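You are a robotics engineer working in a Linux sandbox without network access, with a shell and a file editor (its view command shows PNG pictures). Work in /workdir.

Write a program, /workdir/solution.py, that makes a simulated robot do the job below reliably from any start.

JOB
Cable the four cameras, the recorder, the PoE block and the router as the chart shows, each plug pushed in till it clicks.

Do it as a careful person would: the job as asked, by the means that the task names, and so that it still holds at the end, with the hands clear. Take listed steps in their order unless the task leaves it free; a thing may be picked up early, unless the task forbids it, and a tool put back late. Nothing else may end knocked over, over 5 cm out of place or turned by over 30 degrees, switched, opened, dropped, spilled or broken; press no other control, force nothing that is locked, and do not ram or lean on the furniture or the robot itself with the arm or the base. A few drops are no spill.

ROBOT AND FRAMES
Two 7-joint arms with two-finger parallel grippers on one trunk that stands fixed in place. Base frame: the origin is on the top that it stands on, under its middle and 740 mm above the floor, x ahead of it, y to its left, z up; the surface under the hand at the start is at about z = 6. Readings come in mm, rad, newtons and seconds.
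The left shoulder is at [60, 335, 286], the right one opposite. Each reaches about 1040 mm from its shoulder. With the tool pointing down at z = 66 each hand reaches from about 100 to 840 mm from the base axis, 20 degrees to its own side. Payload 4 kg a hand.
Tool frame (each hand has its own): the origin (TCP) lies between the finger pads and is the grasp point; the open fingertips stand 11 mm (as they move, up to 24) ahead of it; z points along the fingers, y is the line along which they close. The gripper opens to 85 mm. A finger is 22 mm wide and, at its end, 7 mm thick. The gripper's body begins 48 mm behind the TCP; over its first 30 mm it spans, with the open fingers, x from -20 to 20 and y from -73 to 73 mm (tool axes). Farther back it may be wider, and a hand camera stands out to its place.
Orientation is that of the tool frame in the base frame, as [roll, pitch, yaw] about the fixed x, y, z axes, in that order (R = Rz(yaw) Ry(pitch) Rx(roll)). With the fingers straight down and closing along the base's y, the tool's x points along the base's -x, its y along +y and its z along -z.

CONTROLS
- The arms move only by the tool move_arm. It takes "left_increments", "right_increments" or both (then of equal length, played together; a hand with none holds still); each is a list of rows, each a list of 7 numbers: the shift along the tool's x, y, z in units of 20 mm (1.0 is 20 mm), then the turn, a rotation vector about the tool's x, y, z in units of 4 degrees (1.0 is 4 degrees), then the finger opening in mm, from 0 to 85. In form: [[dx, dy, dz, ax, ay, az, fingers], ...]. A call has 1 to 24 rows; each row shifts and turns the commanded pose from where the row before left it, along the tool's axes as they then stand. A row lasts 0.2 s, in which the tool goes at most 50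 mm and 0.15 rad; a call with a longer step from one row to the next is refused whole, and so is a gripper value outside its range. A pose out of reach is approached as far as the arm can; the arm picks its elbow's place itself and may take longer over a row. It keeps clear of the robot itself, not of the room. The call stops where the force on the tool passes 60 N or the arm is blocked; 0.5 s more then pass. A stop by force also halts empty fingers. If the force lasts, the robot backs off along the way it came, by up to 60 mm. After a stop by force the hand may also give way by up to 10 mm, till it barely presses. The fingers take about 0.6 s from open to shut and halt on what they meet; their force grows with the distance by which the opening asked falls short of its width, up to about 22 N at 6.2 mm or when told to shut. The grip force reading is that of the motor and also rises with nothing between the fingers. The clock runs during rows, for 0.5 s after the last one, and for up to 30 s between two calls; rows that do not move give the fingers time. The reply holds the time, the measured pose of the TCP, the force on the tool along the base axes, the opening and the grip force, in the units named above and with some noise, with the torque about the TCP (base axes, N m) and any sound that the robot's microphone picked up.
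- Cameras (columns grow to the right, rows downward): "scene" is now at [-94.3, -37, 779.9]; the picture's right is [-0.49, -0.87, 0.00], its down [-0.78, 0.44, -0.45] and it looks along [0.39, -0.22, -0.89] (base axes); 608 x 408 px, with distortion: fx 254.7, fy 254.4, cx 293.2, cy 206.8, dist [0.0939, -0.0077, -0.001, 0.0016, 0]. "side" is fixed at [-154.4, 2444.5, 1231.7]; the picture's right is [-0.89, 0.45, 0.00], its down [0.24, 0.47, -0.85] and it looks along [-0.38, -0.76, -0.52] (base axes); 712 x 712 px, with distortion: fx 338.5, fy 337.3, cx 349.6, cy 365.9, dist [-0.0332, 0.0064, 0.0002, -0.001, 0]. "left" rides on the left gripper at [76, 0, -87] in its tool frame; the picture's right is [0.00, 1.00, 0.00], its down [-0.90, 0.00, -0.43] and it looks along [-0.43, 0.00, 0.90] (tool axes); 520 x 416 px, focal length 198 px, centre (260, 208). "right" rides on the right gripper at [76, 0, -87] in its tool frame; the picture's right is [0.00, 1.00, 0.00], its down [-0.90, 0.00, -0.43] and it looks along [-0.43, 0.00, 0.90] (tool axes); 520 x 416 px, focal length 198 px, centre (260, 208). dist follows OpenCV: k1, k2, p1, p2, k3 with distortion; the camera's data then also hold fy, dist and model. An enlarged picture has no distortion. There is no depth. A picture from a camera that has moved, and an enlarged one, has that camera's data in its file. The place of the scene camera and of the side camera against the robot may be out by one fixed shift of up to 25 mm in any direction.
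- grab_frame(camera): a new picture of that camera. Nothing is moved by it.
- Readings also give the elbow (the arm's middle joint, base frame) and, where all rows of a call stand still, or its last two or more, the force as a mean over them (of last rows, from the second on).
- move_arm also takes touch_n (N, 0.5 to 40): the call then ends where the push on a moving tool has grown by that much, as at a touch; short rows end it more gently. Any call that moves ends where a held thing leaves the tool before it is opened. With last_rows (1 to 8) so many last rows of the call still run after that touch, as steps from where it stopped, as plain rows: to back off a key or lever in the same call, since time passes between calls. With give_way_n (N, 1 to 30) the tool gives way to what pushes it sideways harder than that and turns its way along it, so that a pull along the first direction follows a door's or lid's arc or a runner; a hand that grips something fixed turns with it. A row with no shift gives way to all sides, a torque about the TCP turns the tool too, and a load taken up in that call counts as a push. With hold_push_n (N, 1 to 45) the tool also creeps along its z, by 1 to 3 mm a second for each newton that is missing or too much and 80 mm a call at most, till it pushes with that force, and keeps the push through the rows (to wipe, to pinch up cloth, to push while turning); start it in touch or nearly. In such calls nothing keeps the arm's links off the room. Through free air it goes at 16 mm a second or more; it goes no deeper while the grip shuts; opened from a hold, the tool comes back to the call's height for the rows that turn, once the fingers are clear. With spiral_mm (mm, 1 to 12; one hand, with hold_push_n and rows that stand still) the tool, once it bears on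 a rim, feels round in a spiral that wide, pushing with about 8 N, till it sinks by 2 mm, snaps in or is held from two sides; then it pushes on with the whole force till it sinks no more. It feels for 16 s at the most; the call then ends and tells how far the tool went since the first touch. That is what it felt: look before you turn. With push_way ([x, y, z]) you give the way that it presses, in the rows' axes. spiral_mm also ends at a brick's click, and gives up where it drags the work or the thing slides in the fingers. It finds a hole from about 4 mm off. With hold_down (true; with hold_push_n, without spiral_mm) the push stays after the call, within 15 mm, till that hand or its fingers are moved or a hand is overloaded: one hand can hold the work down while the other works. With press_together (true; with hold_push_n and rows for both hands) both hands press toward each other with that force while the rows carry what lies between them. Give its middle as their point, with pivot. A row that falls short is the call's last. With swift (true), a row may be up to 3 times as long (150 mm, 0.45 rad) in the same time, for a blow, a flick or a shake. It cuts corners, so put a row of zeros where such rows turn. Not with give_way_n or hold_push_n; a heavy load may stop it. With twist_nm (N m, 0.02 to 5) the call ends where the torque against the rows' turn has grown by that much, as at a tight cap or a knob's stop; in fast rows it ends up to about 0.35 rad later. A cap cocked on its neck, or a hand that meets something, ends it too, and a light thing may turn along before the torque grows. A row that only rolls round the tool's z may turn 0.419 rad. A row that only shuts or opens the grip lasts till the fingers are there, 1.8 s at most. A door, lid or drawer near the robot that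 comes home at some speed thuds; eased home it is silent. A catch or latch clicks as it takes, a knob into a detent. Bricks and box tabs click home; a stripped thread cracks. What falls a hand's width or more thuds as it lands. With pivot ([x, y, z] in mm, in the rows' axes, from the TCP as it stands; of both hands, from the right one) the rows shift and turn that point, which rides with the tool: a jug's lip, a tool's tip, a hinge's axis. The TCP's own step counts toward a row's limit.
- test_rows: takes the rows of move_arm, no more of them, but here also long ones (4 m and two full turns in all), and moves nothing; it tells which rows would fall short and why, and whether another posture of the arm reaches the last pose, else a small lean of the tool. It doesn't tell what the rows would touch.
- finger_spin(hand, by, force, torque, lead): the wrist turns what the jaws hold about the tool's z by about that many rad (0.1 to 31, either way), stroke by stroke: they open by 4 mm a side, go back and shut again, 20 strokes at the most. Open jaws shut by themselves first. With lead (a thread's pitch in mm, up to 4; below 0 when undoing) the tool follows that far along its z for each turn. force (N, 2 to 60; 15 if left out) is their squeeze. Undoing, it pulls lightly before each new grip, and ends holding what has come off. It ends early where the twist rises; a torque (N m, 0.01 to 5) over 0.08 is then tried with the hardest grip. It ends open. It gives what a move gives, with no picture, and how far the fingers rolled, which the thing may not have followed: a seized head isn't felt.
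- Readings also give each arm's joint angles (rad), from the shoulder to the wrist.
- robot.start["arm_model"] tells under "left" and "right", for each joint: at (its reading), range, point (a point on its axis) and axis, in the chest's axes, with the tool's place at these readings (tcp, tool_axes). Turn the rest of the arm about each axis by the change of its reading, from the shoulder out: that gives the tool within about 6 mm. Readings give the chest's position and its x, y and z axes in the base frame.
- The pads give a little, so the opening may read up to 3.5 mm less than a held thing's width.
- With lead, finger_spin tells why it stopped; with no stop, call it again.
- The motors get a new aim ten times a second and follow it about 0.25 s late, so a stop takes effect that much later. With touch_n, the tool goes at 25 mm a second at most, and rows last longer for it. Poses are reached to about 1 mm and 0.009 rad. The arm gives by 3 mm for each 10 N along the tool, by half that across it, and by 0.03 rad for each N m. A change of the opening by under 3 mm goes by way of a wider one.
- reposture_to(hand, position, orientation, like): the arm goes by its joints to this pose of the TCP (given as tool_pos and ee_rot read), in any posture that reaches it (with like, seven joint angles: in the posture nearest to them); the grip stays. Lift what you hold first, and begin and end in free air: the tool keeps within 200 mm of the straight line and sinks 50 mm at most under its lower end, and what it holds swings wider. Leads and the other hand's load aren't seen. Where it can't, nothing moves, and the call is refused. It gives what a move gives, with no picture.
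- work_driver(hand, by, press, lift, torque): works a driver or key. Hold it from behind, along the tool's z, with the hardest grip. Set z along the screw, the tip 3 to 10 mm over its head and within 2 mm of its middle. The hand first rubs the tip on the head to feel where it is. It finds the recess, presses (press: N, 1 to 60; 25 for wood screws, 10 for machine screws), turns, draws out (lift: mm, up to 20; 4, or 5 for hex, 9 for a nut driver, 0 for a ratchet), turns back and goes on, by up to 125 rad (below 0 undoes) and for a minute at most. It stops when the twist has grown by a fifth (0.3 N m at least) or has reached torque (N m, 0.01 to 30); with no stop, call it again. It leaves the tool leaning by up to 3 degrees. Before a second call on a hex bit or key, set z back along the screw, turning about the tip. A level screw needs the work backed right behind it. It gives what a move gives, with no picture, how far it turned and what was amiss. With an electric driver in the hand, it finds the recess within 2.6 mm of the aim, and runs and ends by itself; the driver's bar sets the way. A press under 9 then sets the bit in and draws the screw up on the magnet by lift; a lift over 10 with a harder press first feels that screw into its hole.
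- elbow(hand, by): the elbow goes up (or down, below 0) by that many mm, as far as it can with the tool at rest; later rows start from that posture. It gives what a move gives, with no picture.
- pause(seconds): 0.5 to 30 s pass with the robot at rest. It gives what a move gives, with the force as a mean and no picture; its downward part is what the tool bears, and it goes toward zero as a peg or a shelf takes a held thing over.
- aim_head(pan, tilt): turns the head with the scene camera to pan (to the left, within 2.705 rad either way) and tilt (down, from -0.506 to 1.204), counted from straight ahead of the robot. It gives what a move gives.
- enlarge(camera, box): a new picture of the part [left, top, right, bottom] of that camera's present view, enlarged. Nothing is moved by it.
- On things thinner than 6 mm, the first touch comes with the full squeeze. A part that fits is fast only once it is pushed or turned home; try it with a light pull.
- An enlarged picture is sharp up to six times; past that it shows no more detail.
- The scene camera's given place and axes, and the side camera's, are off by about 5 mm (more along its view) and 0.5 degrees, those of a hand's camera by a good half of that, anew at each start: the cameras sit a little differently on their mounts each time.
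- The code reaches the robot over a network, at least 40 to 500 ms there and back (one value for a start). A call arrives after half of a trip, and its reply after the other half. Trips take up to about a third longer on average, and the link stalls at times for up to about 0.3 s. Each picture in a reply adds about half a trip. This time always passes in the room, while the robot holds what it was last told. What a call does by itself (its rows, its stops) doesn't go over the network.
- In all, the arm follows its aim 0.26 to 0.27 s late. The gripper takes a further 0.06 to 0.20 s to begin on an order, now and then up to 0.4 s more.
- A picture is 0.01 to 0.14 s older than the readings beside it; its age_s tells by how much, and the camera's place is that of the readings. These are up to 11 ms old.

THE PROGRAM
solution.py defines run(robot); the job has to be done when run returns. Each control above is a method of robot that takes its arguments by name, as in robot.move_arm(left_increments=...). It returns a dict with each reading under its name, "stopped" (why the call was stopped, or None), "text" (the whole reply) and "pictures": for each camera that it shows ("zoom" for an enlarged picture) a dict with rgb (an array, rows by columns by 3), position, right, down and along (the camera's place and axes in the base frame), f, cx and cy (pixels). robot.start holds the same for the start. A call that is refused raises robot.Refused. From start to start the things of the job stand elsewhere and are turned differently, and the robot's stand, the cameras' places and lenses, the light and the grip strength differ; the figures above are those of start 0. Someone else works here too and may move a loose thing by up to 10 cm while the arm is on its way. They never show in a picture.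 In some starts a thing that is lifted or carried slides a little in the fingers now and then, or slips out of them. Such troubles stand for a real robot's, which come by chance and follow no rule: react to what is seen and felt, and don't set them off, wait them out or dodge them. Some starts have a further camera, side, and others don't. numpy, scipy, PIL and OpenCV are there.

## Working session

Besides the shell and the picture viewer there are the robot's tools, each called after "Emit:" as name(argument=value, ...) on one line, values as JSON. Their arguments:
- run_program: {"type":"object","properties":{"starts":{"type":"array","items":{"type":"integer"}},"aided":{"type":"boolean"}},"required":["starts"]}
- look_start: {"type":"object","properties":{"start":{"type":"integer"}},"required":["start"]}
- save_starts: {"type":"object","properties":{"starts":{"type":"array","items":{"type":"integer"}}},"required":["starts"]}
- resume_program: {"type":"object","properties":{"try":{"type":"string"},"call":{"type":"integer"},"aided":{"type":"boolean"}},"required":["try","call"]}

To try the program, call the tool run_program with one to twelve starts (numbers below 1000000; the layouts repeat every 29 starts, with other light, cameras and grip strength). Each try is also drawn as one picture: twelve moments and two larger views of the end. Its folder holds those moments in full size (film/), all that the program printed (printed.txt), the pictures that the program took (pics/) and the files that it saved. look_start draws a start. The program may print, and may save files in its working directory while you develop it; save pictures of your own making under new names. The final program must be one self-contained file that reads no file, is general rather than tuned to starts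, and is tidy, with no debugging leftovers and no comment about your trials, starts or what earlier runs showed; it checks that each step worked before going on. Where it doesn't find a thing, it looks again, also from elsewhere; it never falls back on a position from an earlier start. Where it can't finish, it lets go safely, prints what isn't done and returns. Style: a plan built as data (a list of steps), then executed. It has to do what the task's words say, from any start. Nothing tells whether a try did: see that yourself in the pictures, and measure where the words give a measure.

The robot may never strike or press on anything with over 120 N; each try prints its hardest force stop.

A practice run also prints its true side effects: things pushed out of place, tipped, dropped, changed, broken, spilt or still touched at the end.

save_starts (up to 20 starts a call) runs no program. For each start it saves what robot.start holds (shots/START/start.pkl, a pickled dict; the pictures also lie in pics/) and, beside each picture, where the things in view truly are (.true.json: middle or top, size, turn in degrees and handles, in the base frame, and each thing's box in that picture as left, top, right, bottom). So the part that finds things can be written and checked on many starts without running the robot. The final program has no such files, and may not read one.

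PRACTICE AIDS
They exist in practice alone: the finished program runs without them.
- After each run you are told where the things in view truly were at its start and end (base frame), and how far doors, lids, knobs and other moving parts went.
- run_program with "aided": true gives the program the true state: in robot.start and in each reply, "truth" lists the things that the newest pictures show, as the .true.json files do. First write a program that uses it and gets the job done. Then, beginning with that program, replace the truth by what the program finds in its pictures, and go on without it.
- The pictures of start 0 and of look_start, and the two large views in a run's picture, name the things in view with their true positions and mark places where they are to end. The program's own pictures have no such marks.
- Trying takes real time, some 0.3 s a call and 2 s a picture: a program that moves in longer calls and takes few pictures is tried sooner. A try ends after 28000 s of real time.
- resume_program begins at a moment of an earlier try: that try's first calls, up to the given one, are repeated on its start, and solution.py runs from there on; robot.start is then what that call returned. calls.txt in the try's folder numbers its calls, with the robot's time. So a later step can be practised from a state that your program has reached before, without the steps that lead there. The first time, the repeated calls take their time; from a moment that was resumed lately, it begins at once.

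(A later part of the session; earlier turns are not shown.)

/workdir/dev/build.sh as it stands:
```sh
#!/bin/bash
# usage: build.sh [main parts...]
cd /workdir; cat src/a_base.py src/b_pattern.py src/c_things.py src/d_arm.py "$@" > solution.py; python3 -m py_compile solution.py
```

```bash
cd /workdir && cat src/a_base.py src/b_pattern.py
```

```text
"""Cables four cameras, a recorder, a PoE block and a router with six patch leads.

The hand cameras find everything. Lengths are in mm and, unless said otherwise, angles in degrees.
A thing's own frame has x along the way a plug goes in, y to the left and z up.
"""
import itertools
import pickle  #dev
import time  #dev
from collections import namedtuple

import cv2
import numpy as np
from scipy import ndimage
from scipy.optimize import least_squares
from scipy.spatial.transform import Rotation

X, Y, Z = np.eye(3)
DOWN = np.diag([-1.0, 1.0, -1.0])
LOG = []  #dev
def note(*a):  #dev
    with open('log.txt', 'a') as f:  #dev
        print('%6.1f' % (LOG[0].reply['time'] if LOG else 0), *[np.round(x, 2).tolist() if isinstance(x, (np.ndarray, float, np.floating)) else x for x in a], file=f)  #dev


class Trouble(Exception):
    """A step didn't work; the plan may try it again."""


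# ---------------------------------------------------------------- geometry

def turn(axis, degrees):
    return Rotation.from_rotvec(np.radians(degrees) * np.asarray(axis, float)).as_matrix()


def angle_of(R):
    return np.degrees(np.arccos(np.clip((np.trace(R) - 1) / 2, -1, 1)))


def wrapped(degrees):
    return (degrees + 180) % 360 - 180


class Pose:
    def __init__(self, p=(0, 0, 0), R=np.eye(3)):
        self.p, self.R = np.array(p, float), R
    def __repr__(self):  #dev
        return '<%.1f %.1f %.1f | %.1f %.1f %.1f>' % (*self.p, *self.angles)  #dev

    @staticmethod
    def at(p, heading=0.0, dip=0.0, roll=0.0):
        return Pose(p, Rotation.from_euler('ZYX', [heading, dip, roll], degrees=True).as_matrix())

    @property
    def angles(self):
        """Heading, dip (nose down) and roll."""
        R = self.R
        return np.degrees([np.arctan2(R[1, 0], R[0, 0]), -np.arcsin(np.clip(R[2, 0], -1, 1)),
                           np.arctan2(R[2, 1], R[2, 2])])

    @property
    def heading(self):
        return self.angles[0]

    def __mul__(self, other):
        return Pose(self.p + self.R @ other.p, self.R @ other.R)

    def __call__(self, points):
        return self.p + np.asarray(points, float) @ self.R.T

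    def inverse(self):
        return Pose(-self.R.T @ self.p, self.R.T)

    def moved(self, x=0.0, y=0.0, z=0.0):
        """Shifted along the base's axes."""
        return Pose(self.p + [x, y, z], self.R)

    def ahead(self, x=0.0, y=0.0, z=0.0):
        """Shifted along its own axes."""
        return Pose(self([x, y, z]), self.R)

    def at_height(self, z):
        return self.moved(z=z - self.p[2])

    def towards(self, goal, mm, degrees):
        """Even steps to the goal, none longer than mm or degrees."""
        swing = Rotation.from_matrix(self.R.T @ goal.R).as_rotvec()
        n = int(np.ceil(max(np.linalg.norm(goal.p - self.p) / mm, np.degrees(np.linalg.norm(swing)) / degrees, 1e-6)))
        parts = np.arange(1, n + 1) / n
        turns = Rotation.from_rotvec(np.outer(parts, swing)).as_matrix()
        return [Pose(self.p + (goal.p - self.p) * u, self.R @ r) for u, r in zip(parts, turns)]


def hand_at(p, heading=0.0, lean=0.0):
    """The fingers point down, or by lean along the heading; the camera trails behind them."""
    return Pose(p, turn(Z, heading) @ turn(Y, -lean) @ DOWN)


class Chain:
    """An arm's kinematics, from the robot's own model of it."""

    def __init__(self, model, chest):
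        self.at = np.array(model['at'])
        self.low, self.high = np.array(model['range']).T
        self.axes = np.array(model['axis'], float)
        self.axes /= np.linalg.norm(self.axes, axis=1)[:, None]
        self.points = np.vstack([model['point'], model['tcp']]) + chest
        self.tool = Rotation.from_matrix(np.array(model['tool_axes']).T).as_matrix()
        points, axes, upright = self.forward(np.zeros(7))
        self.signs, self.upright = np.sign(axes.sum(1)), upright.R
        self.shoulder = np.append(points[0, :2], points[1, 2])
        self.lengths = np.diff(points[1::2, 2])

    def forward(self, q):
        """The joints' points and axes, and the tool's pose."""
        R, t, points, axes = np.eye(3), np.zeros(3), [], []
        turns = Rotation.from_rotvec(self.axes * (q - self.at)[:, None]).as_matrix()
        for axis, point, r in zip(self.axes, self.points, turns):
            points.append(R @ point + t)
            axes.append(R @ axis)
            t, R = t + R @ (point - r @ point), R @ r
        points.append(R @ self.points[7] + t)
        return np.array(points), np.array(axes), Pose(points[7], R @ self.tool)

    def posture(self, pose, swivel, flipped):
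        """Joint angles for a pose, with the elbow swung from its top by swivel; None out of reach."""
        upper, fore, hand = self.lengths
        aim = pose.p.copy()
        for _ in range(3):
            wrist = aim - pose.R[:, 2] * hand - self.shoulder
            span = np.linalg.norm(wrist)
            bend = (span ** 2 - upper ** 2 - fore ** 2) / (2 * upper * fore)
            if abs(bend) > 0.99:
                return None
            way = wrist / span
            up = turn(way, swivel) @ (Z - way * way[2]) / np.hypot(*way[:2])
            along = (span ** 2 + upper ** 2 - fore ** 2) / (2 * span * upper)
            elbow = way * along + up * np.sqrt(1 - along ** 2)
            q = [np.arctan2(elbow[1], elbow[0]), np.arccos(elbow[2])]
            frame = Rotation.from_euler('ZY', q).as_matrix()
            q += [np.arctan2(wrist @ frame[:, 1], wrist @ frame[:, 0]), np.arccos(bend)]
            M = (frame @ Rotation.from_euler('ZY', q[2:]).as_matrix()).T @ pose.R @ self.upright.T
            q += [np.arctan2(M[1, 2], M[0, 2]), np.arccos(np.clip(M[2, 2], -1, 1)), np.arctan2(M[2, 1], -M[2, 0])]
            if flipped:
                q[4:] = q[4] + np.pi, -q[5], q[6] + np.pi
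            q = np.radians(wrapped(np.degrees(q) * self.signs))
            aim += pose.p - self.forward(q)[2].p
        return q

    def follow(self, q, route):
        """The postures that the arm passes through when its tool goes along the route."""
        points, axes, tool = self.forward(q)
        last = tool
        for goal in route:
            for step in last.towards(goal, 20, 6):
                for _ in range(2):
                    J = np.vstack([np.cross(axes, points[7] - points[:7]).T / 1000, axes.T])
                    miss = np.append((step.p - tool.p) / 1000, Rotation.from_matrix(step.R @ tool.R.T).as_rotvec())
                    q = q + J.T @ np.linalg.solve(J @ J.T + 1e-5 * np.eye(6), miss)
                    points, axes, tool = self.forward(q)
                yield q, points, tool, np.linalg.norm(step.p - tool.p)
            last = goal


# ---------------------------------------------------------------- pictures

class View:
    """A hand camera's picture, placed in the base frame."""

    def __init__(self, picture, correction=Pose(), between_fingers=False):
        axes = np.array([picture['right'], picture['down'], picture['along']], float).T
        self.given = Pose(picture['position'], Rotation.from_matrix(axes).as_matrix())
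        self.camera = self.given * correction
        self.rgb, self.blurred = picture['rgb'], {}
        self.picture, self.correction = picture, correction  #dev
        self.f, self.centre = picture['f'], np.array([picture['cx'], picture['cy']]) - 0.5
        self.lowest = 2.0 if between_fingers else 0.13

    def project(self, points):
        seen = (points - self.camera.p) @ self.camera.R
        return seen[..., :2] / np.maximum(seen[..., 2:], 1.0) * self.f + self.centre

    def cast(self, pixels, z):
        """Where the pixels' rays meet the level z."""
        flat = (np.asarray(pixels, float) - self.centre) / self.f
        rays = np.concatenate([flat, np.ones(flat.shape[:-1] + (1,))], -1) @ self.camera.R.T
        return self.camera.p + rays * (z - self.camera.p[2]) / rays[..., 2:]

    def sample(self, image, points):
        uv = self.project(points).astype(np.float32)
        return cv2.remap(image, uv[..., 0], uv[..., 1], cv2.INTER_LINEAR, borderMode=cv2.BORDER_REPLICATE)

    def shows(self, points):
        """Which points lie in the picture and aren't behind the fingers."""
        uv = self.project(points)
        seen = (points - self.camera.p) @ self.camera.R
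        inside = (uv > 0).all(-1) & (uv < np.array(self.rgb.shape[1::-1]) - 1).all(-1)
        return inside & (seen[..., 1] < self.lowest * seen[..., 2])

    def logs(self, blur=0.0):
        """Logarithms of red, green and blue: their differences don't depend on the light."""
        blur = round(blur, 1)
        if blur not in self.blurred:
            image = self.rgb.astype(np.float32)
            self.blurred[blur] = np.log((cv2.GaussianBlur(image, (0, 0), blur) if blur else image) + 10)
        return self.blurred[blur]


class Plan:
    """A picture of a level as seen from above: rows run along x, columns along y."""

    def __init__(self, low, high, z, grain):
        self.low, self.grain = np.array(low, float), grain
        x, y = np.meshgrid(np.arange(low[0], high[0], grain), np.arange(low[1], high[1], grain), indexing='ij')
        self.points = np.stack([x, y, np.full_like(x, z)], -1)

    def cell(self, points):
        return (np.asarray(points)[..., :2] - self.low) / self.grain

    def of(self, view):
        return view.sample(view.logs(), self.points), view.shows(self.points)


BRIGHT = np.array([1.0, 1.0, 1.0]) / 3
YELLOW = np.array([0.5, 0.5, -1.0])
BLUE = np.array([-1.0, 0.0, 1.0])


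class Pattern:
    """The edges of a thing, each with the change of colour that one expects when crossing it inwards."""

    def __init__(self):
        self.points, self.inward, self.facing, self.cues = (np.zeros((0, 3)) for _ in range(4))

    def edge(self, start, end, inward, facing, cue, spacing):
        n = max(2, round(np.linalg.norm(np.subtract(end, start)) / spacing))
        points = start + np.outer((np.arange(n) + 0.5) / n, np.subtract(end, start))
        self.points = np.vstack([self.points, points])
        self.inward = np.vstack([self.inward, np.tile(inward, (n, 1))])
        self.facing = np.vstack([self.facing, np.tile(facing, (n, 1))])
        self.cues = np.vstack([self.cues, np.tile(cue, (n, 1))])
        return self

    def panel(self, x, y, z, cue, spacing, sides='+-lr'):
        """A rectangle on top (z is a number) or in front (x is a number); the other two are ranges.

        Its sides are l and r along y, and + and - along the other range.
        """
        on_top = np.ndim(z) == 0
        way, facing, span = (X, Z, x) if on_top else (Z, -X, z)
        level = Z * z if on_top else X * x
        for side, value, inward in (('-', span[0], way), ('+', span[1], -way)):
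            if side in sides:
                self.edge(level + way * value + Y * y[0], level + way * value + Y * y[1], inward, facing, cue, spacing)
        for side, value, inward in (('r', y[0], Y), ('l', y[1], -Y)):
            if side in sides:
                self.edge(level + Y * value + way * span[0], level + Y * value + way * span[1], inward, facing, cue, spacing)
        return self

    def scores(self, views, pose, changes, gap):
        """How well the views agree, from -1 to 1, with the pose changed by each (x, y, z, roll, dip, heading)."""
        turns = pose.R @ Rotation.from_rotvec(np.radians(changes[:, 3:])).as_matrix()
        origins = pose(changes[:, :3])[:, None]
        total = np.zeros(len(changes))
        for view in views:
            sight = pose.inverse()(view.camera.p) - self.points
            seen = (sight * self.facing).sum(1) > 0.1 * np.linalg.norm(sight, axis=1)
            if not seen.any():
                continue
            pixel = np.linalg.norm(sight, axis=1).mean() / view.f
            image = view.logs(max(0.6, 0.5 * gap / pixel))
            inner, outer = (origins + (self.points + side * gap * self.inward)[seen] @ turns.transpose(0, 2, 1)
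                            for side in (1, -1))
            step = ((view.sample(image, inner) - view.sample(image, outer)) * self.cues[seen]).sum(-1)
            total += (step / (np.abs(step) + 0.2) * view.shows(inner)).mean(1)
        return total / len(views)

    def fit(self, views, pose, ranges, gaps, samples=400):
        """The best pose within the ranges around the given one, and its score; each gap is a finer search."""
        random = np.random.default_rng(0)
        ranges = np.array(ranges, float)
        changes = random.uniform(-ranges, ranges, (samples * 4, 6))
        for gap in gaps:
            for _ in range(4):
                scores = self.scores(views, pose, changes, gap)
                best = changes[np.argsort(-scores)[:samples // 16]]
                spread = best.std(0) * 0.7 + np.minimum(ranges * 0.02, gap * np.array([1, 1, 1, 4, 4, 4]) * 0.15)
                changes = np.repeat(best, 16, 0)
                changes[1:] += random.normal(0, spread, (len(changes) - 1, 6))
                changes = np.clip(changes, -ranges, ranges)
        change = best[:5].mean(0)
        return pose * Pose(change[:3], Rotation.from_rotvec(np.radians(change[3:])).as_matrix()), scores.max()
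```

```bash
cd /workdir && cat src/c_things.py src/d_arm.py
```

```text
# ---------------------------------------------------------------- the things on the bench
# The row of devices has its origin on the bench, under the recorder's port PoE 1.

RECORDER_TOP = 42.0
RECORDER_MARKS = np.array([[4.0, y, RECORDER_TOP] for y in (0, -32, -64, -96, -160)])

ROW = (Pattern()
       .panel((0, 152), (-184, 24), RECORDER_TOP, -BRIGHT, 12)
       .panel((0, 92), (-317, -209), 34.0, BRIGHT, 10)
       .panel((0, 80), (-453, -341), 34.0, BLUE - BRIGHT, 10))

MARKS = Pattern()
for mark in RECORDER_MARKS:
    MARKS.panel((mark[0] - 2.1, mark[0] + 2.1), (mark[1] - 1.6, mark[1] + 1.6), RECORDER_TOP, BRIGHT, 1.0)

PORTS = {'camera A': (0, 195, 14), 'recorder PoE 1': (0, 0, 16), 'recorder PoE 2': (0, -32, 16),
         'recorder PoE 3': (0, -64, 16), 'recorder LAN': (0, -160, 16), 'router 1': (0, -232, 16),
         'router 2': (0, -264, 16), 'PoE block uplink': (0, -365, 16), 'PoE block 1': (0, -404, 16),
         'camera D': (0, -520, 14)}

# What stands about the row and has to be kept clear of: the lowest and the highest corner of each box.
FAR = 2000
OBSTACLES = np.array([
    [(-FAR, -FAR, -FAR), (FAR, -640, FAR)],   # side wall
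    [(340, -FAR, -FAR), (FAR, FAR, FAR)],     # back wall
    [(-FAR, -FAR, -FAR), (FAR, FAR, 0)],      # bench
    [(195, -520, 0), (FAR, 0, 360)],          # chart
    [(150, -5, 0), (FAR, 140, 165)],          # bullet cameras
    [(25, 155, 0), (105, 235, 92)],           # dome cameras
    [(25, -560, 0), (105, -480, 92)],
    [(0, -455, 0), (152, 24, 42)],            # recorder, router and PoE block
    [(20, 385, 0), (FAR, FAR, 330)],          # the neighbouring job's chart
], float)


def find_row(views):
    """The row's pose and a score, from wide views."""
    grid = np.array([(x, y, 0, 0, 0, 0) for x in range(250, 560, 6) for y in range(-250, 360, 6)], float)
    best = grid[ROW.scores(views, Pose(), grid, 8.0).argmax()]
    return ROW.fit(views, Pose(best[:3]), (10, 10, 0, 0, 0, 5), (5.0, 2.5))


def find_marks(view, row):
    """The pixels of the white marks over the recorder's ports, or None."""
    pose, score = MARKS.fit([view], row, (12, 12, 0, 0, 0, 2), (1.6, 0.8))
    note('marks', pose, score)  #dev
    if score < 0.35 or not view.shows(pose(RECORDER_MARKS)).all():
        return None
    pixels = []
    for centre in pose(RECORDER_MARKS):
        for _ in range(2):
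            plan = Plan(centre[:2] - 3.2, centre[:2] + 3.25, centre[2], 0.1)
            light = view.sample(view.rgb, plan.points).mean(-1)
            dark, bright = np.percentile(light, [25, 90])
            weight = np.clip((light - dark) / (bright - dark), 0.3, 0.7) - 0.3
            centre = np.tensordot(weight, plan.points, 2) / weight.sum()
        pixels.append(view.project(centre))
    return np.array(pixels)


def calibrate(sightings, row):
    """How the camera really sits on its mount, and the row's pose, from views of the recorder's marks."""
    def unpack(v):
        return Pose(v[:3], Rotation.from_rotvec(np.radians(v[3:6])).as_matrix()), Pose.at([*v[6:8], 0], v[8])

    def misses(v):
        correction, pose = unpack(v)
        rows = [v[:3] / 4, v[3:6] / 0.4]
        for view, pixels in sightings:
            view.camera = view.given * correction
            rows.append((view.project(pose(RECORDER_MARKS)) - pixels).ravel() / 0.3)
        return np.concatenate(rows)

    result = least_squares(misses, [0] * 6 + [*row.p[:2], row.heading], loss='soft_l1')
    note('calibration', result.x, np.abs(result.fun[6:]).mean() * 0.3)  #dev
    return *unpack(result.x), np.abs(result.fun[6:]).mean() * 0.3


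# ---------------------------------------------------------------- the arms

CAMERA = Pose([76, 0, -87], np.array([[0, 1, 0], [-0.9028, 0, -0.43], [-0.43, 0, 0.9028]]).T)
FRAME, FOCAL = np.array([520, 416]), 198.2
HAND_BALLS = np.array([[76, 0, -87, 25], [-30, 0, -120, 25], [45, 0, -165, 25], [0, 0, -125, 40],
                       [0, 28, -65, 22], [0, -28, -65, 22]], float)
MAST_BALLS = np.array([[-z / 9, 0, z, 45] for z in range(0, 800, 60)], float)


def balls(points, tool):
    """The arm as balls (x, y, z, radius), from its shoulder to its hand."""
    joints = [points[1], points[3], points[5], tool([0, 0, -165])]
    links = np.vstack([np.linspace(a, b, n) for a, b, n in zip(joints, joints[1:], (7, 6, 4))])
    return np.vstack([np.column_stack([links, np.full(len(links), 46.0)]),
                      np.column_stack([tool(HAND_BALLS[:, :3]), HAND_BALLS[:, 3]])])


def gap_between(a, b):
    return (np.linalg.norm(a[:, None, :3] - b[None, :, :3], axis=2) - a[:, None, 3] - b[None, :, 3]).min()


def viewpoint(target, distance, heading=0.0, lean=0.0):
    """The hand's pose from which its camera sees the target well clear of the fingers."""
    hand = hand_at((0, 0, 0), heading, lean)
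    camera = hand * CAMERA
    return hand.moved(*(target - camera(distance * turn(X, 14) @ Z)))


class Arm:
    def __init__(self, cell, name):
        self.cell, self.name = cell, name
        self.chain = Chain(cell.reply['arm_model'][name], np.array(cell.reply['chest position']))
        self.side = np.sign(self.chain.shoulder[1])
        self.opening = float(np.clip(self.reading('opening'), 0, 85))
        self.correction = Pose()
        self.other = None

    def reading(self, what):
        return np.array(self.cell.reply[f'{self.name}_{what}'], float)

    @property
    def pose(self):
        return Pose(self.reading('tool_pos'), Rotation.from_euler('xyz', self.reading('ee_rot')).as_matrix())

    @property
    def joints(self):
        return self.reading('joint angles')

    def body(self, q=None):
        points, _, tool = self.chain.forward(self.joints if q is None else q)
        return balls(points, tool)

    # ------------------------------------------------------------ planning

    def pedestal(self):
        return np.array([[*self.chain.shoulder[:2], z, 48] for z in range(40, 300, 60)])

    def margin(self, states, other):
        """The least room (mm) along the states, to the surroundings, the robot and the joints' ends."""
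        least = 40.0
        fixed = np.vstack([MAST_BALLS, self.other.pedestal(), other])
        own = self.pedestal()
        for q, points, tool, miss in states:
            body = balls(points, tool)
            room = min(gap_between(body[2:], fixed) - 10, gap_between(body[-10:], own) - 10, 40 - 10 * miss,
                       200 * np.minimum(q - self.chain.low, self.chain.high - q).min() - 5)
            if self.cell.row is not None:
                centres = self.cell.row.inverse()(body[2:, :3])[:, None]
                outside = np.maximum(np.maximum(OBSTACLES[:, 0] - centres, centres - OBSTACLES[:, 1]), 0)
                gaps = np.linalg.norm(outside, axis=2).min(1) - body[2:, 3]
                room = min(room, gaps[:-10].min() - 20, gaps[-10:].min() + 10)
            least = min(least, room)
            if least < -30:
                break
        return least

    def swing(self, start, end):
        """The states on the way from one posture to another by the joints."""
        for q in np.linspace(start, end, 3 + int(np.abs(end - start).max() * 6))[1:]:
            points, _, tool = self.chain.forward(q)
            yield q, points, tool, 0.0

    def postures(self, route, other):
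        """(margin, posture) for the postures at the route's start, the best for the whole route first."""
        found = []
        for swivel, flipped in itertools.product((-45, -30, -15, 0, 15, 30, 45), (True, False)):
            q = self.chain.posture(route[0], swivel, flipped)
            if q is not None:
                found.append((self.margin(self.chain.follow(q, route), other) - abs(swivel) / 15, q))
        return sorted(found, key=lambda entry: -entry[0])

    # ------------------------------------------------------------ moving

    def send(self, rows, **options):
        for first in range(0, len(rows), 24):
            reply = self.cell.call('move_arm', **{f'{self.name}_increments': rows[first:first + 24]}, **options)
            if reply['stopped']:
                note('   stopped', self.name, reply['stopped'][:150], self.pose, self.reading('contact_force'))  #dev
                break
        return self.cell.reply

    def move(self, *route, mm=40, rest=0, opening=None, **options):
        """Goes along the route in straight lines, mm to a row, and then rests for some rows."""
        self.opening = self.opening if opening is None else float(opening)
        last, rows = self.pose, []
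        for goal in route:
            for step in last.towards(goal, mm, min(7.0, max(2.0, mm / 4))):
                change = last.inverse() * step
                swing = np.degrees(Rotation.from_matrix(change.R).as_rotvec())
                rows.append([*(change.p / 20).tolist(), *(swing / 4).tolist(), self.opening])
                last = step
        return self.send(rows + [[0.0] * 6 + [self.opening]] * rest, **options)

    def settle(self, goal, within=0.4, tries=3, mm=10):
        """Moves to the goal, and again while the arm stops short of it."""
        for _ in range(tries):
            self.move(goal, mm=mm, rest=1)
            if np.linalg.norm(self.pose.p - goal.p) < within:
                break

    def reposture(self, pose, q):
        note('   reposture', self.name, pose, q)  #dev
        self.cell.call('reposture_to', hand=self.name, position=pose.p.tolist(), like=q.tolist(),
                       orientation=Rotation.from_matrix(pose.R).as_euler('xyz').tolist())

    def travel(self, *route, then=(), mm=40, opening=None):
        """Goes through free air along the route, in a posture that also suits the poses that come then."""
        other, here = self.other.body(), self.pose
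        whole = [*route, *then]
        margin = self.margin(self.chain.follow(self.joints, whole), other)
        note('   travel', self.name, route[-1], 'margin', margin)  #dev
        if margin < 12:
            self.change_posture([here, *whole], margin, other)
        reply = self.move(*route, mm=mm, rest=1, opening=opening)
        if reply['stopped'] or np.linalg.norm(self.pose.p - route[-1].p) > 12:
            raise Trouble(f'the {self.name} hand did not get where it was sent')

    def change_posture(self, route, margin, other):
        here, q = route[0], self.joints
        for better, posture in self.postures(route, other):
            if better < margin + 5:
                break
            way = list(self.swing(q, posture))
            astray = max(np.linalg.norm(tool.p - here.p) for _, _, tool, _ in way)
            if self.margin(way, other) > min(better, 5) and astray < max(12, 3 * (here.p[2] - 150)):
                self.reposture(here, posture)
                return
        if margin < -5:
            raise Trouble(f'the {self.name} arm has no room for its way')

    # ------------------------------------------------------------ looking

    def look(self, target, width, between_fingers=False):
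        """An enlarged picture that spans about width (mm) at the target."""
        seen = (self.pose * CAMERA * self.correction).inverse()(target)
        half = np.clip(width / np.linalg.norm(seen) * FOCAL / FRAME[0], 1 / 6, 1) * FRAME / 2
        middle = np.clip(seen[:2] / max(seen[2], 1.0) * FOCAL + FRAME / 2, half, FRAME - half)
        box = np.round(np.concatenate([middle - half, middle + half])).astype(int).tolist()
        reply = self.cell.call('enlarge', camera=self.name, box=box)
        return View(reply['pictures']['zoom'], self.correction, between_fingers)
```

```bash
cd /workdir && cat src/z_survey.py dev/geo.py dev/mont.py
```

```text
class Cell:
    def __init__(self, robot):
        self.robot, self.reply, self.row = robot, robot.start, None
        LOG[:]=[self]
        self.left, self.right = Arm(self,'left'), Arm(self,'right')
        self.left.other, self.right.other = self.right, self.left
    def call(self, control, **a):
        self.reply = getattr(self.robot, control)(**a)
        return self.reply
def keep(v,name,arm):
    pickle.dump(dict(pic=v.picture,corr=(v.correction.p,v.correction.R),tool=(arm.pose.p,arm.pose.R),row=(LOG[0].row.p,LOG[0].row.R),truth=LOG[0].reply.get('truth')),open(name+'.pkl','wb'))
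def run(robot):
    c=Cell(robot); t0=time.time()
    row,s=find_row([View(robot.start['pictures'][h]) for h in('left','right')]); note('row',row,s); c.row=row
    park={'left':hand_at((300,450,400),30),'right':hand_at((340,-320,340))}
    for a in(c.left,c.right):
        try:
            a.other.travel(park[a.other.name])
            mid=row([4,-80,42])
            ps=[viewpoint(mid,d,h,l) for d,h,l in[(290,0,0),(215,-45,5),(200,0,22),(215,45,5)]]
            a.travel(ps[0].at_height(300),then=ps)
            S=[]
            for i,p in enumerate(ps):
                a.travel(p); v=a.look(mid,210); keep(v,f'{a.name}_cal{i}',a); px=find_marks(v,row)
                if px is not None: S.append((v,px))
            a.correction,row,e=calibrate(S,row); c.row=row
            names=list(PORTS)[:3] if a is c.left else list(PORTS)[4:5]+list(PORTS)[6:]
            if a is c.left:
                for i,(p,w) in enumerate([(viewpoint(row([110,75,15]),260,0,10),230),(viewpoint(row([130,75,15]),200,0,22),120),(viewpoint(row([130,75,15]),250,35,15),330)]):
                    a.travel(p); keep(a.look(row([110 if i==0 else 135,75,15 if i<2 else 70]),w),f'sock{i}',a)
            for n in names:
                P=row(PORTS[n])
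                for i,p in enumerate([hand_at(P+[-45,0,45]),hand_at(P+[-15,0,110],-10*a.side,10)][:2 if 'camera' in n or 'PoE 1' in n or 'block 1' in n else 1]):
                    a.travel(a.pose.at_height(max(a.pose.p[2],130)),p.at_height(130),p); keep(a.look(P+[0,0,8],70,True),f'port_{n.replace(" ","")}_{i}',a)
            y=row.p[1]+(100 if a is c.left else -330)
            a.travel(a.pose.at_height(130),hand_at((row.p[0]-70,y,290)))
            for i,dy in enumerate((-140,140)): keep(a.look(np.array([row.p[0]-165,y+dy,0]),400),f'over_{a.name}{i}',a)
            if a is c.right:
                a.travel(hand_at(row([-20,-200,330]),0,22)); keep(a.look(row([250,-255,190]),520,True),'chart',a)
        except Trouble as e: note('TROUBLE',e); print('TROUBLE',e)
    print('done',time.time()-t0)
import numpy as np, cv2, pickle
from scipy.spatial.transform import Rotation as Rot
from scipy.optimize import least_squares
from PIL import Image, ImageDraw
def cam(z,cal=None):
    R=np.array([z['right'],z['down'],z['along']],float).T
    U,_,V=np.linalg.svd(R); R=U@V; c=np.array(z['position'],float)
    if cal is not None:
        c=c+R@cal[:3]; R=R@Rot.from_rotvec(np.array(cal[3:6])/1000).as_matrix()
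    return c,R
def proj(z,P,cal=None):
    c,R=cam(z,cal); d=(np.asarray(P,float)-c)@R
    return d[...,:2]/d[...,2:]*z['f']+[z['cx']-.5,z['cy']-.5]
def ray(z,uv,cal=None):
    c,R=cam(z,cal); uv=np.asarray(uv,float)
    d=np.concatenate([(uv-[z['cx']-.5,z['cy']-.5])/z['f'],np.ones(uv.shape[:-1]+(1,))],-1)
    return c,d@R.T
def onz(z,uv,h,cal=None):
    c,d=ray(z,uv,cal); return c+d*((h-c[2])/d[...,2:])
def ortho(z,o,ex,ey,nx,ny,res,cal=None):
    i,j=np.meshgrid(np.arange(nx),np.arange(ny))
    P=np.array(o,float)+i[...,None]*res*np.array(ex,float)+j[...,None]*res*np.array(ey,float)
    uv=proj(z,P,cal).astype(np.float32)
    return cv2.remap(z['rgb'],uv[...,0],uv[...,1],cv2.INTER_CUBIC)
def top(z,x1,y1,w,h,zz,res,cal=None):
    return ortho(z,[x1,y1,zz],[0,-1,0],[-1,0,0],int(w/res),int(h/res),res,cal)
def load(r,n): return pickle.load(open(f'/workdir/runs/{r}/{n}.pkl','rb'))
def grid(im,x0,y0,sx,sy,step):
    I=Image.fromarray(im); d=ImageDraw.Draw(I)
    for v in np.arange(-1000,1000,step):
        u=(v-x0)/sx
        if 0<=u<I.width: d.line([u,0,u,6],fill=(255,0,0)); d.text((u+2,6),'%g'%v,fill=(255,0,0))
        u=(v-y0)/sy
        if 0<=u<I.height: d.line([0,u,6,u],fill=(255,0,0)); d.text((8,u-5),'%g'%v,fill=(255,0,0))
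    return np.array(I)
import sys
from PIL import Image
# usage: mont.py out cols scale rot files...
out,cols,sc,rot=sys.argv[1],int(sys.argv[2]),float(sys.argv[3]),int(sys.argv[4])
from PIL import ImageDraw
import os
ims=[]
for f in sys.argv[5:]:
    i=Image.open(f).convert('RGB').rotate(rot,expand=True); i=i.resize((int(i.width*sc),int(i.height*sc)),Image.LANCZOS)
    ImageDraw.Draw(i).text((3,3),os.path.basename(f)[:-4],fill=(255,255,0)); ims.append(i)
w=max(i.width for i in ims);h=max(i.height for i in ims)
W=Image.new('RGB',(w*cols,h*((len(ims)+cols-1)//cols)))
for j,i in enumerate(ims): W.paste(i,((j%cols)*w,(j//cols)*h))
W.save(out); print(W.size)
```

View /workdir/start0/pics/000_scene.png

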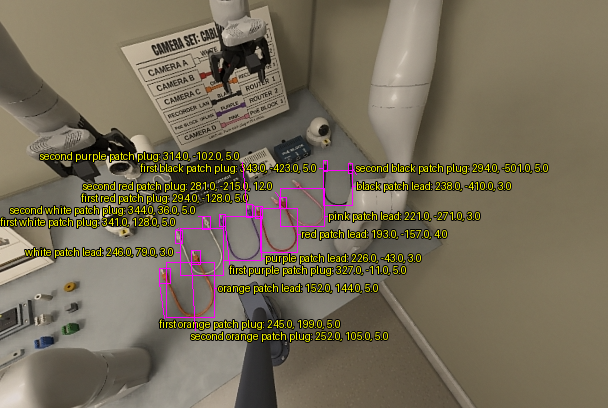

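Emit:
run_program(starts=[0,4,6,9], aided=true)

```text
start 0: the program crashed; ended at 8 s after 4 calls; force stops 0; side effects: none; picture: runs/007_start0/film.png
truly, at the start (base frame, mm): white patch lead middle [246.0, 79.0, 3.0]; first white patch plug middle [341.0, 128.0, 5.0], turned -88.0 degrees; second white patch plug middle [344.0, 36.0, 5.0], turned -88.0 degrees; red patch lead middle [193.0, -157.0, 4.0]; first red patch plug middle [294.0, -128.0, 5.0], turned -100.0 degrees; second red patch plug middle [281.0, -215.0, 12.0], turned -98.0 degrees; orange patch lead middle [152.0, 144.0, 5.0]; first orange patch plug middle [245.0, 199.0, 5.0], turned -84.0 degrees; second orange patch plug middle [252.0, 105.0, 5.0], turned -85.0 degrees; black patch lead middle [238.0, -410.0, 3.0]; first black patch plug middle [343.0, -423.0, 5.0], turned -123.0 degrees; second black patch plug middle [294.0, -501.0, 5.0], turned -123.0 degrees; purple patch lead middle [226.0, -43.0, 3.0]; first purple patch plug middle [327.0, -11.0, 5.0], turned -98.0 degrees; second purple patch plug middle [314.0, -102.0, 5.0], turned -98.0 degrees; pink patch lead middle [221.0, -271.0, 3.0]
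truly, at the end (base frame, mm): white patch lead middle [246.0, 79.0, 3.0]; first white patch plug middle [341.0, 128.0, 5.0], turned -88.0 degrees; second white patch plug middle [344.0, 36.0, 5.0], turned -88.0 degrees; red patch lead middle [193.0, -157.0, 4.0]; first red patch plug middle [294.0, -128.0, 5.0], turned -100.0 degrees; second red patch plug middle [281.0, -215.0, 12.0], turned -98.0 degrees; orange patch lead middle [152.0, 144.0, 5.0]; first orange patch plug middle [245.0, 199.0, 5.0], turned -84.0 degrees; second orange patch plug middle [252.0, 105.0, 5.0], turned -85.0 degrees; black patch lead middle [238.0, -410.0, 3.0]; first black patch plug middle [343.0, -423.0, 5.0], turned -123.0 degrees; second black patch plug middle [294.0, -501.0, 5.0], turned -123.0 degrees; purple patch lead middle [226.0, -43.0, 3.0]; first purple patch plug middle [327.0, -11.0, 5.0], turned -98.0 degrees; second purple patch plug middle [314.0, -102.0, 5.0], turned -98.0 degrees; pink patch lead middle [221.0, -271.0, 3.0]
Traceback (most recent call last):
  File "solution.py", line 556, in run
    a.travel(p); v=a.look(mid,210); keep(v,f'{a.name}_cal{i}',a); px=find_marks(v,row)
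                                    ~~~~^^^^^^^^^^^^^^^^^^^^^^^^
  File "solution.py", line 543, in keep
    pickle.dump(dict(pic=v.picture,corr=(v.correction.p,v.correction.R),tool=(arm.pose.p,arm.pose.R),row=(LOG[0].row.p,LOG[0].row.R),truth=LOG[0].reply.get('truth')),open(name+'.pkl','wb'))
                                                                              ^^^^^^^^
  File "solution.py", line 414, in pose
    return Pose(self.reading('tool_pos'), Rotation.from_euler('xyz', self.reading('ee_rot')).as_matrix())
                ~~~~~~~~~~~~^^^^^^^^^^^^
  File "solution.py", line 410, in reading
    return np.array(self.cell.reply[f'{self.name}_{what}'], float)
                    ~~~~~~~~~~~~~~~^^^^^^^^^^^^^^^^^^^^^^^
KeyError: 'left_tool_pos'

start 4: the program crashed; ended at 9 s after 5 calls; force stops 0; side effects: none; picture: runs/007_start4/film.png
truly, at the start (base frame, mm): white patch lead middle [198.0, -84.0, 5.0]; first white patch plug middle [265.0, -7.0, 5.0], turned -67.0 degrees; second white patch plug middle [301.0, -70.0, 5.0], turned -58.0 degrees; red patch lead middle [267.0, -213.0, 3.0]; first red patch plug middle [372.0, -193.0, 5.0], turned -105.0 degrees; second red patch plug middle [349.0, -282.0, 5.0], turned -105.0 degrees; orange patch lead middle [149.0, 90.0, 3.0]; first orange patch plug middle [249.0, 125.0, 5.0], turned -97.0 degrees; second orange patch plug middle [239.0, 34.0, 5.0], turned -96.0 degrees; black patch lead middle [202.0, -536.0, 3.0]; first black patch plug middle [278.0, -461.0, 5.0], turned -71.0 degrees; second black patch plug middle [308.0, -548.0, 5.0], turned -71.0 degrees; purple patch lead middle [267.0, -84.0, 3.0]; first purple patch plug middle [352.0, -18.0, 5.0], turned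 -78.0 degrees; second purple patch plug middle [369.0, -110.0, 5.0], turned -77.0 degrees; pink patch lead middle [223.0, -410.0, 3.0]
truly, at the end (base frame, mm): white patch lead middle [198.0, -84.0, 5.0]; first white patch plug middle [265.0, -7.0, 5.0], turned -67.0 degrees; second white patch plug middle [301.0, -70.0, 5.0], turned -58.0 degrees; red patch lead middle [267.0, -213.0, 3.0]; first red patch plug middle [372.0, -193.0, 5.0], turned -105.0 degrees; second red patch plug middle [349.0, -282.0, 5.0], turned -105.0 degrees; orange patch lead middle [149.0, 90.0, 3.0]; first orange patch plug middle [249.0, 125.0, 5.0], turned -97.0 degrees; second orange patch plug middle [239.0, 34.0, 5.0], turned -96.0 degrees; black patch lead middle [202.0, -536.0, 3.0]; first black patch plug middle [278.0, -461.0, 5.0], turned -71.0 degrees; second black patch plug middle [308.0, -548.0, 5.0], turned -71.0 degrees; purple patch lead middle [267.0, -84.0, 3.0]; first purple patch plug middle [352.0, -18.0, 5.0], turned -78.0 degrees; second purple patch plug middle [369.0, -110.0, 5.0], turned -77.0 degrees; pink patch lead middle [223.0, -410.0, 3.0]
Traceback (most recent call last):
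  File "solution.py", line 556, in run
    a.travel(p); v=a.look(mid,210); keep(v,f'{a.name}_cal{i}',a); px=find_marks(v,row)
                                    ~~~~^^^^^^^^^^^^^^^^^^^^^^^^
  File "solution.py", line 543, in keep
    pickle.dump(dict(pic=v.picture,corr=(v.correction.p,v.correction.R),tool=(arm.pose.p,arm.pose.R),row=(LOG[0].row.p,LOG[0].row.R),truth=LOG[0].reply.get('truth')),open(name+'.pkl','wb'))
                                                                              ^^^^^^^^
  File "solution.py", line 414, in pose
    return Pose(self.reading('tool_pos'), Rotation.from_euler('xyz', self.reading('ee_rot')).as_matrix())
                ~~~~~~~~~~~~^^^^^^^^^^^^
  File "solution.py", line 410, in reading
    return np.array(self.cell.reply[f'{self.name}_{what}'], float)
                    ~~~~~~~~~~~~~~~^^^^^^^^^^^^^^^^^^^^^^^
KeyError: 'left_tool_pos'

start 6: the program crashed; ended at 9 s after 5 calls; force stops 0; side effects: none; picture: runs/007_start6/film.png
truly, at the start (base frame, mm): white patch lead middle [226.0, -86.0, 3.0]; first white patch plug middle [324.0, -44.0, 5.0], turned -92.0 degrees; second white patch plug middle [321.0, -135.0, 5.0], turned -92.0 degrees; red patch lead middle [225.0, -362.0, 3.0]; first red patch plug middle [320.0, -313.0, 5.0], turned -89.0 degrees; second red patch plug middle [323.0, -405.0, 5.0], turned -88.0 degrees; orange patch lead middle [159.0, 145.0, 3.0]; first orange patch plug middle [259.0, 182.0, 5.0], turned -95.0 degrees; second orange patch plug middle [251.0, 90.0, 5.0], turned -95.0 degrees; black patch lead middle [243.0, -585.0, 3.0]; first black patch plug middle [330.0, -523.0, 5.0], turned -80.0 degrees; second black patch plug middle [346.0, -614.0, 5.0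], turned -80.0 degrees; purple patch lead middle [183.0, -199.0, 3.0]; first purple patch plug middle [289.0, -188.0, 5.0], turned -110.0 degrees; second purple patch plug middle [258.0, -275.0, 5.0], turned -109.0 degrees; pink patch lead middle [175.0, -413.0, 5.0]
truly, at the end (base frame, mm): white patch lead middle [226.0, -86.0, 3.0]; first white patch plug middle [324.0, -44.0, 5.0], turned -92.0 degrees; second white patch plug middle [321.0, -135.0, 5.0], turned -92.0 degrees; red patch lead middle [225.0, -362.0, 3.0]; first red patch plug middle [320.0, -313.0, 5.0], turned -89.0 degrees; second red patch plug middle [323.0, -405.0, 5.0], turned -88.0 degrees; orange patch lead middle [159.0, 145.0, 3.0]; first orange patch plug middle [259.0, 182.0, 5.0], turned -95.0 degrees; second orange patch plug middle [251.0, 90.0, 5.0], turned -95.0 degrees; black patch lead middle [243.0, -585.0, 3.0]; first black patch plug middle [330.0, -523.0, 5.0], turned -80.0 degrees; second black patch plug middle [346.0, -614.0, 5.0], turned -80.0 degrees; purple patch lead middle [183.0, -199.0, 3.0]; first purple patch plug middle [289.0, -188.0, 5.0], turned -110.0 degrees; second purple patch plug middle [258.0, -275.0, 5.0], turned -109.0 degrees; pink patch lead middle [175.0, -413.0, 5.0]
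Traceback (most recent call last):
  File "solution.py", line 556, in run
    a.travel(p); v=a.look(mid,210); keep(v,f'{a.name}_cal{i}',a); px=find_marks(v,row)
                                    ~~~~^^^^^^^^^^^^^^^^^^^^^^^^
  File "solution.py", line 543, in keep
    pickle.dump(dict(pic=v.picture,corr=(v.correction.p,v.correction.R),tool=(arm.pose.p,arm.pose.R),row=(LOG[0].row.p,LOG[0].row.R),truth=LOG[0].reply.get('truth')),open(name+'.pkl','wb'))
                                                                              ^^^^^^^^
  File "solution.py", line 414, in pose
    return Pose(self.reading('tool_pos'), Rotation.from_euler('xyz', self.reading('ee_rot')).as_matrix())
                ~~~~~~~~~~~~^^^^^^^^^^^^
  File "solution.py", line 410, in reading
    return np.array(self.cell.reply[f'{self.name}_{what}'], float)
                    ~~~~~~~~~~~~~~~^^^^^^^^^^^^^^^^^^^^^^^
KeyError: 'left_tool_pos'

start 9: the program crashed; ended at 12 s after 5 calls; force stops 0; side effects: none; picture: runs/007_start9/film.png
truly, at the start (base frame, mm): white patch lead middle [273.0, 188.0, 3.0]; first white patch plug middle [365.0, 242.0, 5.0], turned -85.0 degrees; second white patch plug middle [373.0, 150.0, 5.0], turned -85.0 degrees; red patch lead middle [202.0, -42.0, 3.0]; first red patch plug middle [308.0, -32.0, 5.0], turned -110.0 degrees; second red patch plug middle [276.0, -118.0, 5.0], turned -110.0 degrees; orange patch lead middle [142.0, 206.0, 4.0]; first orange patch plug middle [204.0, 294.0, 5.0], turned -61.0 degrees; second orange patch plug middle [248.0, 212.0, 5.0], turned -61.0 degrees; black patch lead middle [186.0, -328.0, 3.0]; first black patch plug middle [291.0, -306.0, 5.0], turned -104.0 degrees; second black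 patch plug middle [269.0, -395.0, 5.0], turned -104.0 degrees; purple patch lead middle [238.0, 89.0, 3.0]; first purple patch plug middle [343.0, 105.0, 5.0], turned -107.0 degrees; second purple patch plug middle [316.0, 17.0, 5.0], turned -107.0 degrees; pink patch lead middle [277.0, -214.0, 3.0]
truly, at the end (base frame, mm): white patch lead middle [273.0, 188.0, 3.0]; first white patch plug middle [365.0, 242.0, 5.0], turned -85.0 degrees; second white patch plug middle [373.0, 150.0, 5.0], turned -85.0 degrees; red patch lead middle [202.0, -42.0, 3.0]; first red patch plug middle [308.0, -32.0, 5.0], turned -110.0 degrees; second red patch plug middle [276.0, -118.0, 5.0], turned -110.0 degrees; second orange patch plug middle [248.0, 212.0, 5.0], turned -61.0 degrees; black patch lead middle [186.0, -328.0, 3.0]; first black patch plug middle [291.0, -306.0, 5.0], turned -104.0 degrees; second black patch plug middle [269.0, -395.0, 5.0], turned -104.0 degrees; purple patch lead middle [238.0, 89.0, 3.0]; first purple patch plug middle [343.0, 105.0, 5.0], turned -107.0 degrees; second purple patch plug middle [316.0, 17.0, 5.0], turned -107.0 degrees; pink patch lead middle [277.0, -214.0, 3.0]; first pink patch plug middle [370.0, -163.0, 5.0], turned -87.0 degrees; second pink patch plug middle [375.0, -255.0, 5.0], turned -87.0 degrees
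Traceback (most recent call last):
  File "solution.py", line 556, in run
    a.travel(p); v=a.look(mid,210); keep(v,f'{a.name}_cal{i}',a); px=find_marks(v,row)
                                    ~~~~^^^^^^^^^^^^^^^^^^^^^^^^
  File "solution.py", line 543, in keep
    pickle.dump(dict(pic=v.picture,corr=(v.correction.p,v.correction.R),tool=(arm.pose.p,arm.pose.R),row=(LOG[0].row.p,LOG[0].row.R),truth=LOG[0].reply.get('truth')),open(name+'.pkl','wb'))
                                                                              ^^^^^^^^
  File "solution.py", line 414, in pose
    return Pose(self.reading('tool_pos'), Rotation.from_euler('xyz', self.reading('ee_rot')).as_matrix())
                ~~~~~~~~~~~~^^^^^^^^^^^^
  File "solution.py", line 410, in reading
    return np.array(self.cell.reply[f'{self.name}_{what}'], float)
                    ~~~~~~~~~~~~~~~^^^^^^^^^^^^^^^^^^^^^^^
KeyError: 'left_tool_pos'
```

```bash
cd /workdir && python3 - <<'E'
import re
s=open('src/z_survey.py').read()
s=s.replace("""        self.reply = getattr(self.robot, control)(**a)
        return self.reply""","""        reply = getattr(self.robot, control)(**a)
        if control!='enlarge': self.reply = reply
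        return reply""")
open('src/z_survey.py','w').write(s)
E
dev/build.sh src/z_survey.py; cat runs/007_start0/log.txt; cat runs/007_start9/log.txt; cat runs/007_start0/calls.txt | cut -c1-200
```

```text
   0.0 row <414.1 53.4 0.0 | 0.2 -0.0 0.0> 0.43
   0.0    travel right <340.0 -320.0 340.0 | 180.0 -0.0 180.0> margin 39.86
   4.0    travel left <436.8 -26.5 300.0 | 180.0 -0.0 180.0> margin 39.97
   6.1    travel left <436.8 -26.5 239.2 | 180.0 -0.0 180.0> margin 40.0
   0.0 row <412.1 153.7 0.0 | 0.2 -0.0 0.0> 0.31
   0.0    travel right <340.0 -320.0 340.0 | 180.0 -0.0 180.0> margin -13.69
   0.0    reposture right <372.8 -50.0 294.7 | -180.0 0.2 -179.9> [1.25, 0.32, 0.71, 1.58, -0.21, 1.32, 2.63]
   7.6    travel left <434.6 73.7 300.0 | 180.0 -0.0 180.0> margin 39.96
  10.0    travel left <434.6 73.7 239.2 | 180.0 -0.0 180.0> margin 40.0
1 4.0 s move_arm
2 6.1 s move_arm
3 7.5 s move_arm
4 7.8 s enlarge
```

Emit:
run_program(starts=[0,6], aided=true)

```text
start 0: the program ran to its end; ended at 90 s after 52 calls; force stops 0; side effects: none; picture: runs/008_start0/film.png
truly, at the start (base frame, mm): white patch lead middle [246.0, 79.0, 3.0]; first white patch plug middle [341.0, 128.0, 5.0], turned -88.0 degrees; second white patch plug middle [344.0, 36.0, 5.0], turned -88.0 degrees; red patch lead middle [193.0, -157.0, 4.0]; first red patch plug middle [294.0, -128.0, 5.0], turned -100.0 degrees; second red patch plug middle [281.0, -215.0, 12.0], turned -98.0 degrees; orange patch lead middle [152.0, 144.0, 5.0]; first orange patch plug middle [245.0, 199.0, 5.0], turned -84.0 degrees; second orange patch plug middle [252.0, 105.0, 5.0], turned -85.0 degrees; black patch lead middle [238.0, -410.0, 3.0]; first black patch plug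 middle [343.0, -423.0, 5.0], turned -123.0 degrees; second black patch plug middle [294.0, -501.0, 5.0], turned -123.0 degrees; purple patch lead middle [226.0, -43.0, 3.0]; first purple patch plug middle [327.0, -11.0, 5.0], turned -98.0 degrees; second purple patch plug middle [314.0, -102.0, 5.0], turned -98.0 degrees; pink patch lead middle [221.0, -271.0, 3.0]
truly, at the end (base frame, mm): white patch lead middle [246.0, 79.0, 3.0]; first white patch plug middle [341.0, 128.0, 5.0], turned -88.0 degrees; second white patch plug middle [344.0, 36.0, 5.0], turned -88.0 degrees; red patch lead middle [193.0, -157.0, 4.0]; first red patch plug middle [294.0, -128.0, 5.0], turned -100.0 degrees; second red patch plug middle [281.0, -215.0, 12.0], turned -98.0 degrees; orange patch lead middle [152.0, 144.0, 5.0]; first orange patch plug middle [245.0, 199.0, 5.0], turned -84.0 degrees; second orange patch plug middle [252.0, 105.0, 5.0], turned -85.0 degrees; black patch lead middle [238.0, -410.0, 3.0]; first black patch plug middle [343.0, -423.0, 5.0], turned -123.0 degrees; second black patch plug middle [294.0, -501.0, 5.0], turned -123.0 degrees; purple patch lead middle [226.0, -43.0, 3.0]; first purple patch plug middle [327.0, -11.0, 5.0], turned -98.0 degrees; second purple patch plug middle [314.0, -102.0, 5.0], turned -98.0 degrees; pink patch lead middle [221.0, -271.0, 3.0]
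TROUBLE the right hand did not get where it was sent
done 97.54180860519409

start 6: the program ran to its end; ended at 82 s after 51 calls; force stops 0; side effects: none; picture: runs/008_start6/film.png
truly, at the start (base frame, mm): white patch lead middle [226.0, -86.0, 3.0]; first white patch plug middle [324.0, -44.0, 5.0], turned -92.0 degrees; second white patch plug middle [321.0, -135.0, 5.0], turned -92.0 degrees; red patch lead middle [225.0, -362.0, 3.0]; first red patch plug middle [320.0, -313.0, 5.0], turned -89.0 degrees; second red patch plug middle [323.0, -405.0, 5.0], turned -88.0 degrees; orange patch lead middle [159.0, 145.0, 3.0]; first orange patch plug middle [259.0, 182.0, 5.0], turned -95.0 degrees; second orange patch plug middle [251.0, 90.0, 5.0], turned -95.0 degrees; black patch lead middle [243.0, -585.0, 3.0]; first black patch plug middle [330.0, -523.0, 5.0], turned -80.0 degrees; second black patch plug middle [346.0, -614.0, 5.0], turned -80.0 degrees; purple patch lead middle [183.0, -199.0, 3.0]; first purple patch plug middle [289.0, -188.0, 5.0], turned -110.0 degrees; second purple patch plug middle [258.0, -275.0, 5.0], turned -109.0 degrees; pink patch lead middle [175.0, -413.0, 5.0]
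truly, at the end (base frame, mm): white patch lead middle [226.0, -86.0, 3.0]; first white patch plug middle [324.0, -44.0, 5.0], turned -92.0 degrees; second white patch plug middle [321.0, -135.0, 5.0], turned -92.0 degrees; red patch lead middle [225.0, -362.0, 3.0]; first red patch plug middle [320.0, -313.0, 5.0], turned -89.0 degrees; second red patch plug middle [323.0, -405.0, 5.0], turned -88.0 degrees; orange patch lead middle [159.0, 145.0, 3.0]; first orange patch plug middle [259.0, 182.0, 5.0], turned -95.0 degrees; second orange patch plug middle [251.0, 90.0, 5.0], turned -95.0 degrees; black patch lead middle [243.0, -585.0, 3.0]; first black patch plug middle [330.0, -523.0, 5.0], turned -80.0 degrees; second black patch plug middle [346.0, -614.0, 5.0], turned -80.0 degrees; purple patch lead middle [183.0, -199.0, 3.0]; first purple patch plug middle [289.0, -188.0, 5.0], turned -110.0 degrees; second purple patch plug middle [258.0, -275.0, 5.0], turned -109.0 degrees; pink patch lead middle [175.0, -413.0, 5.0]
TROUBLE the right arm has no room for its way
done 93.40252876281738
```

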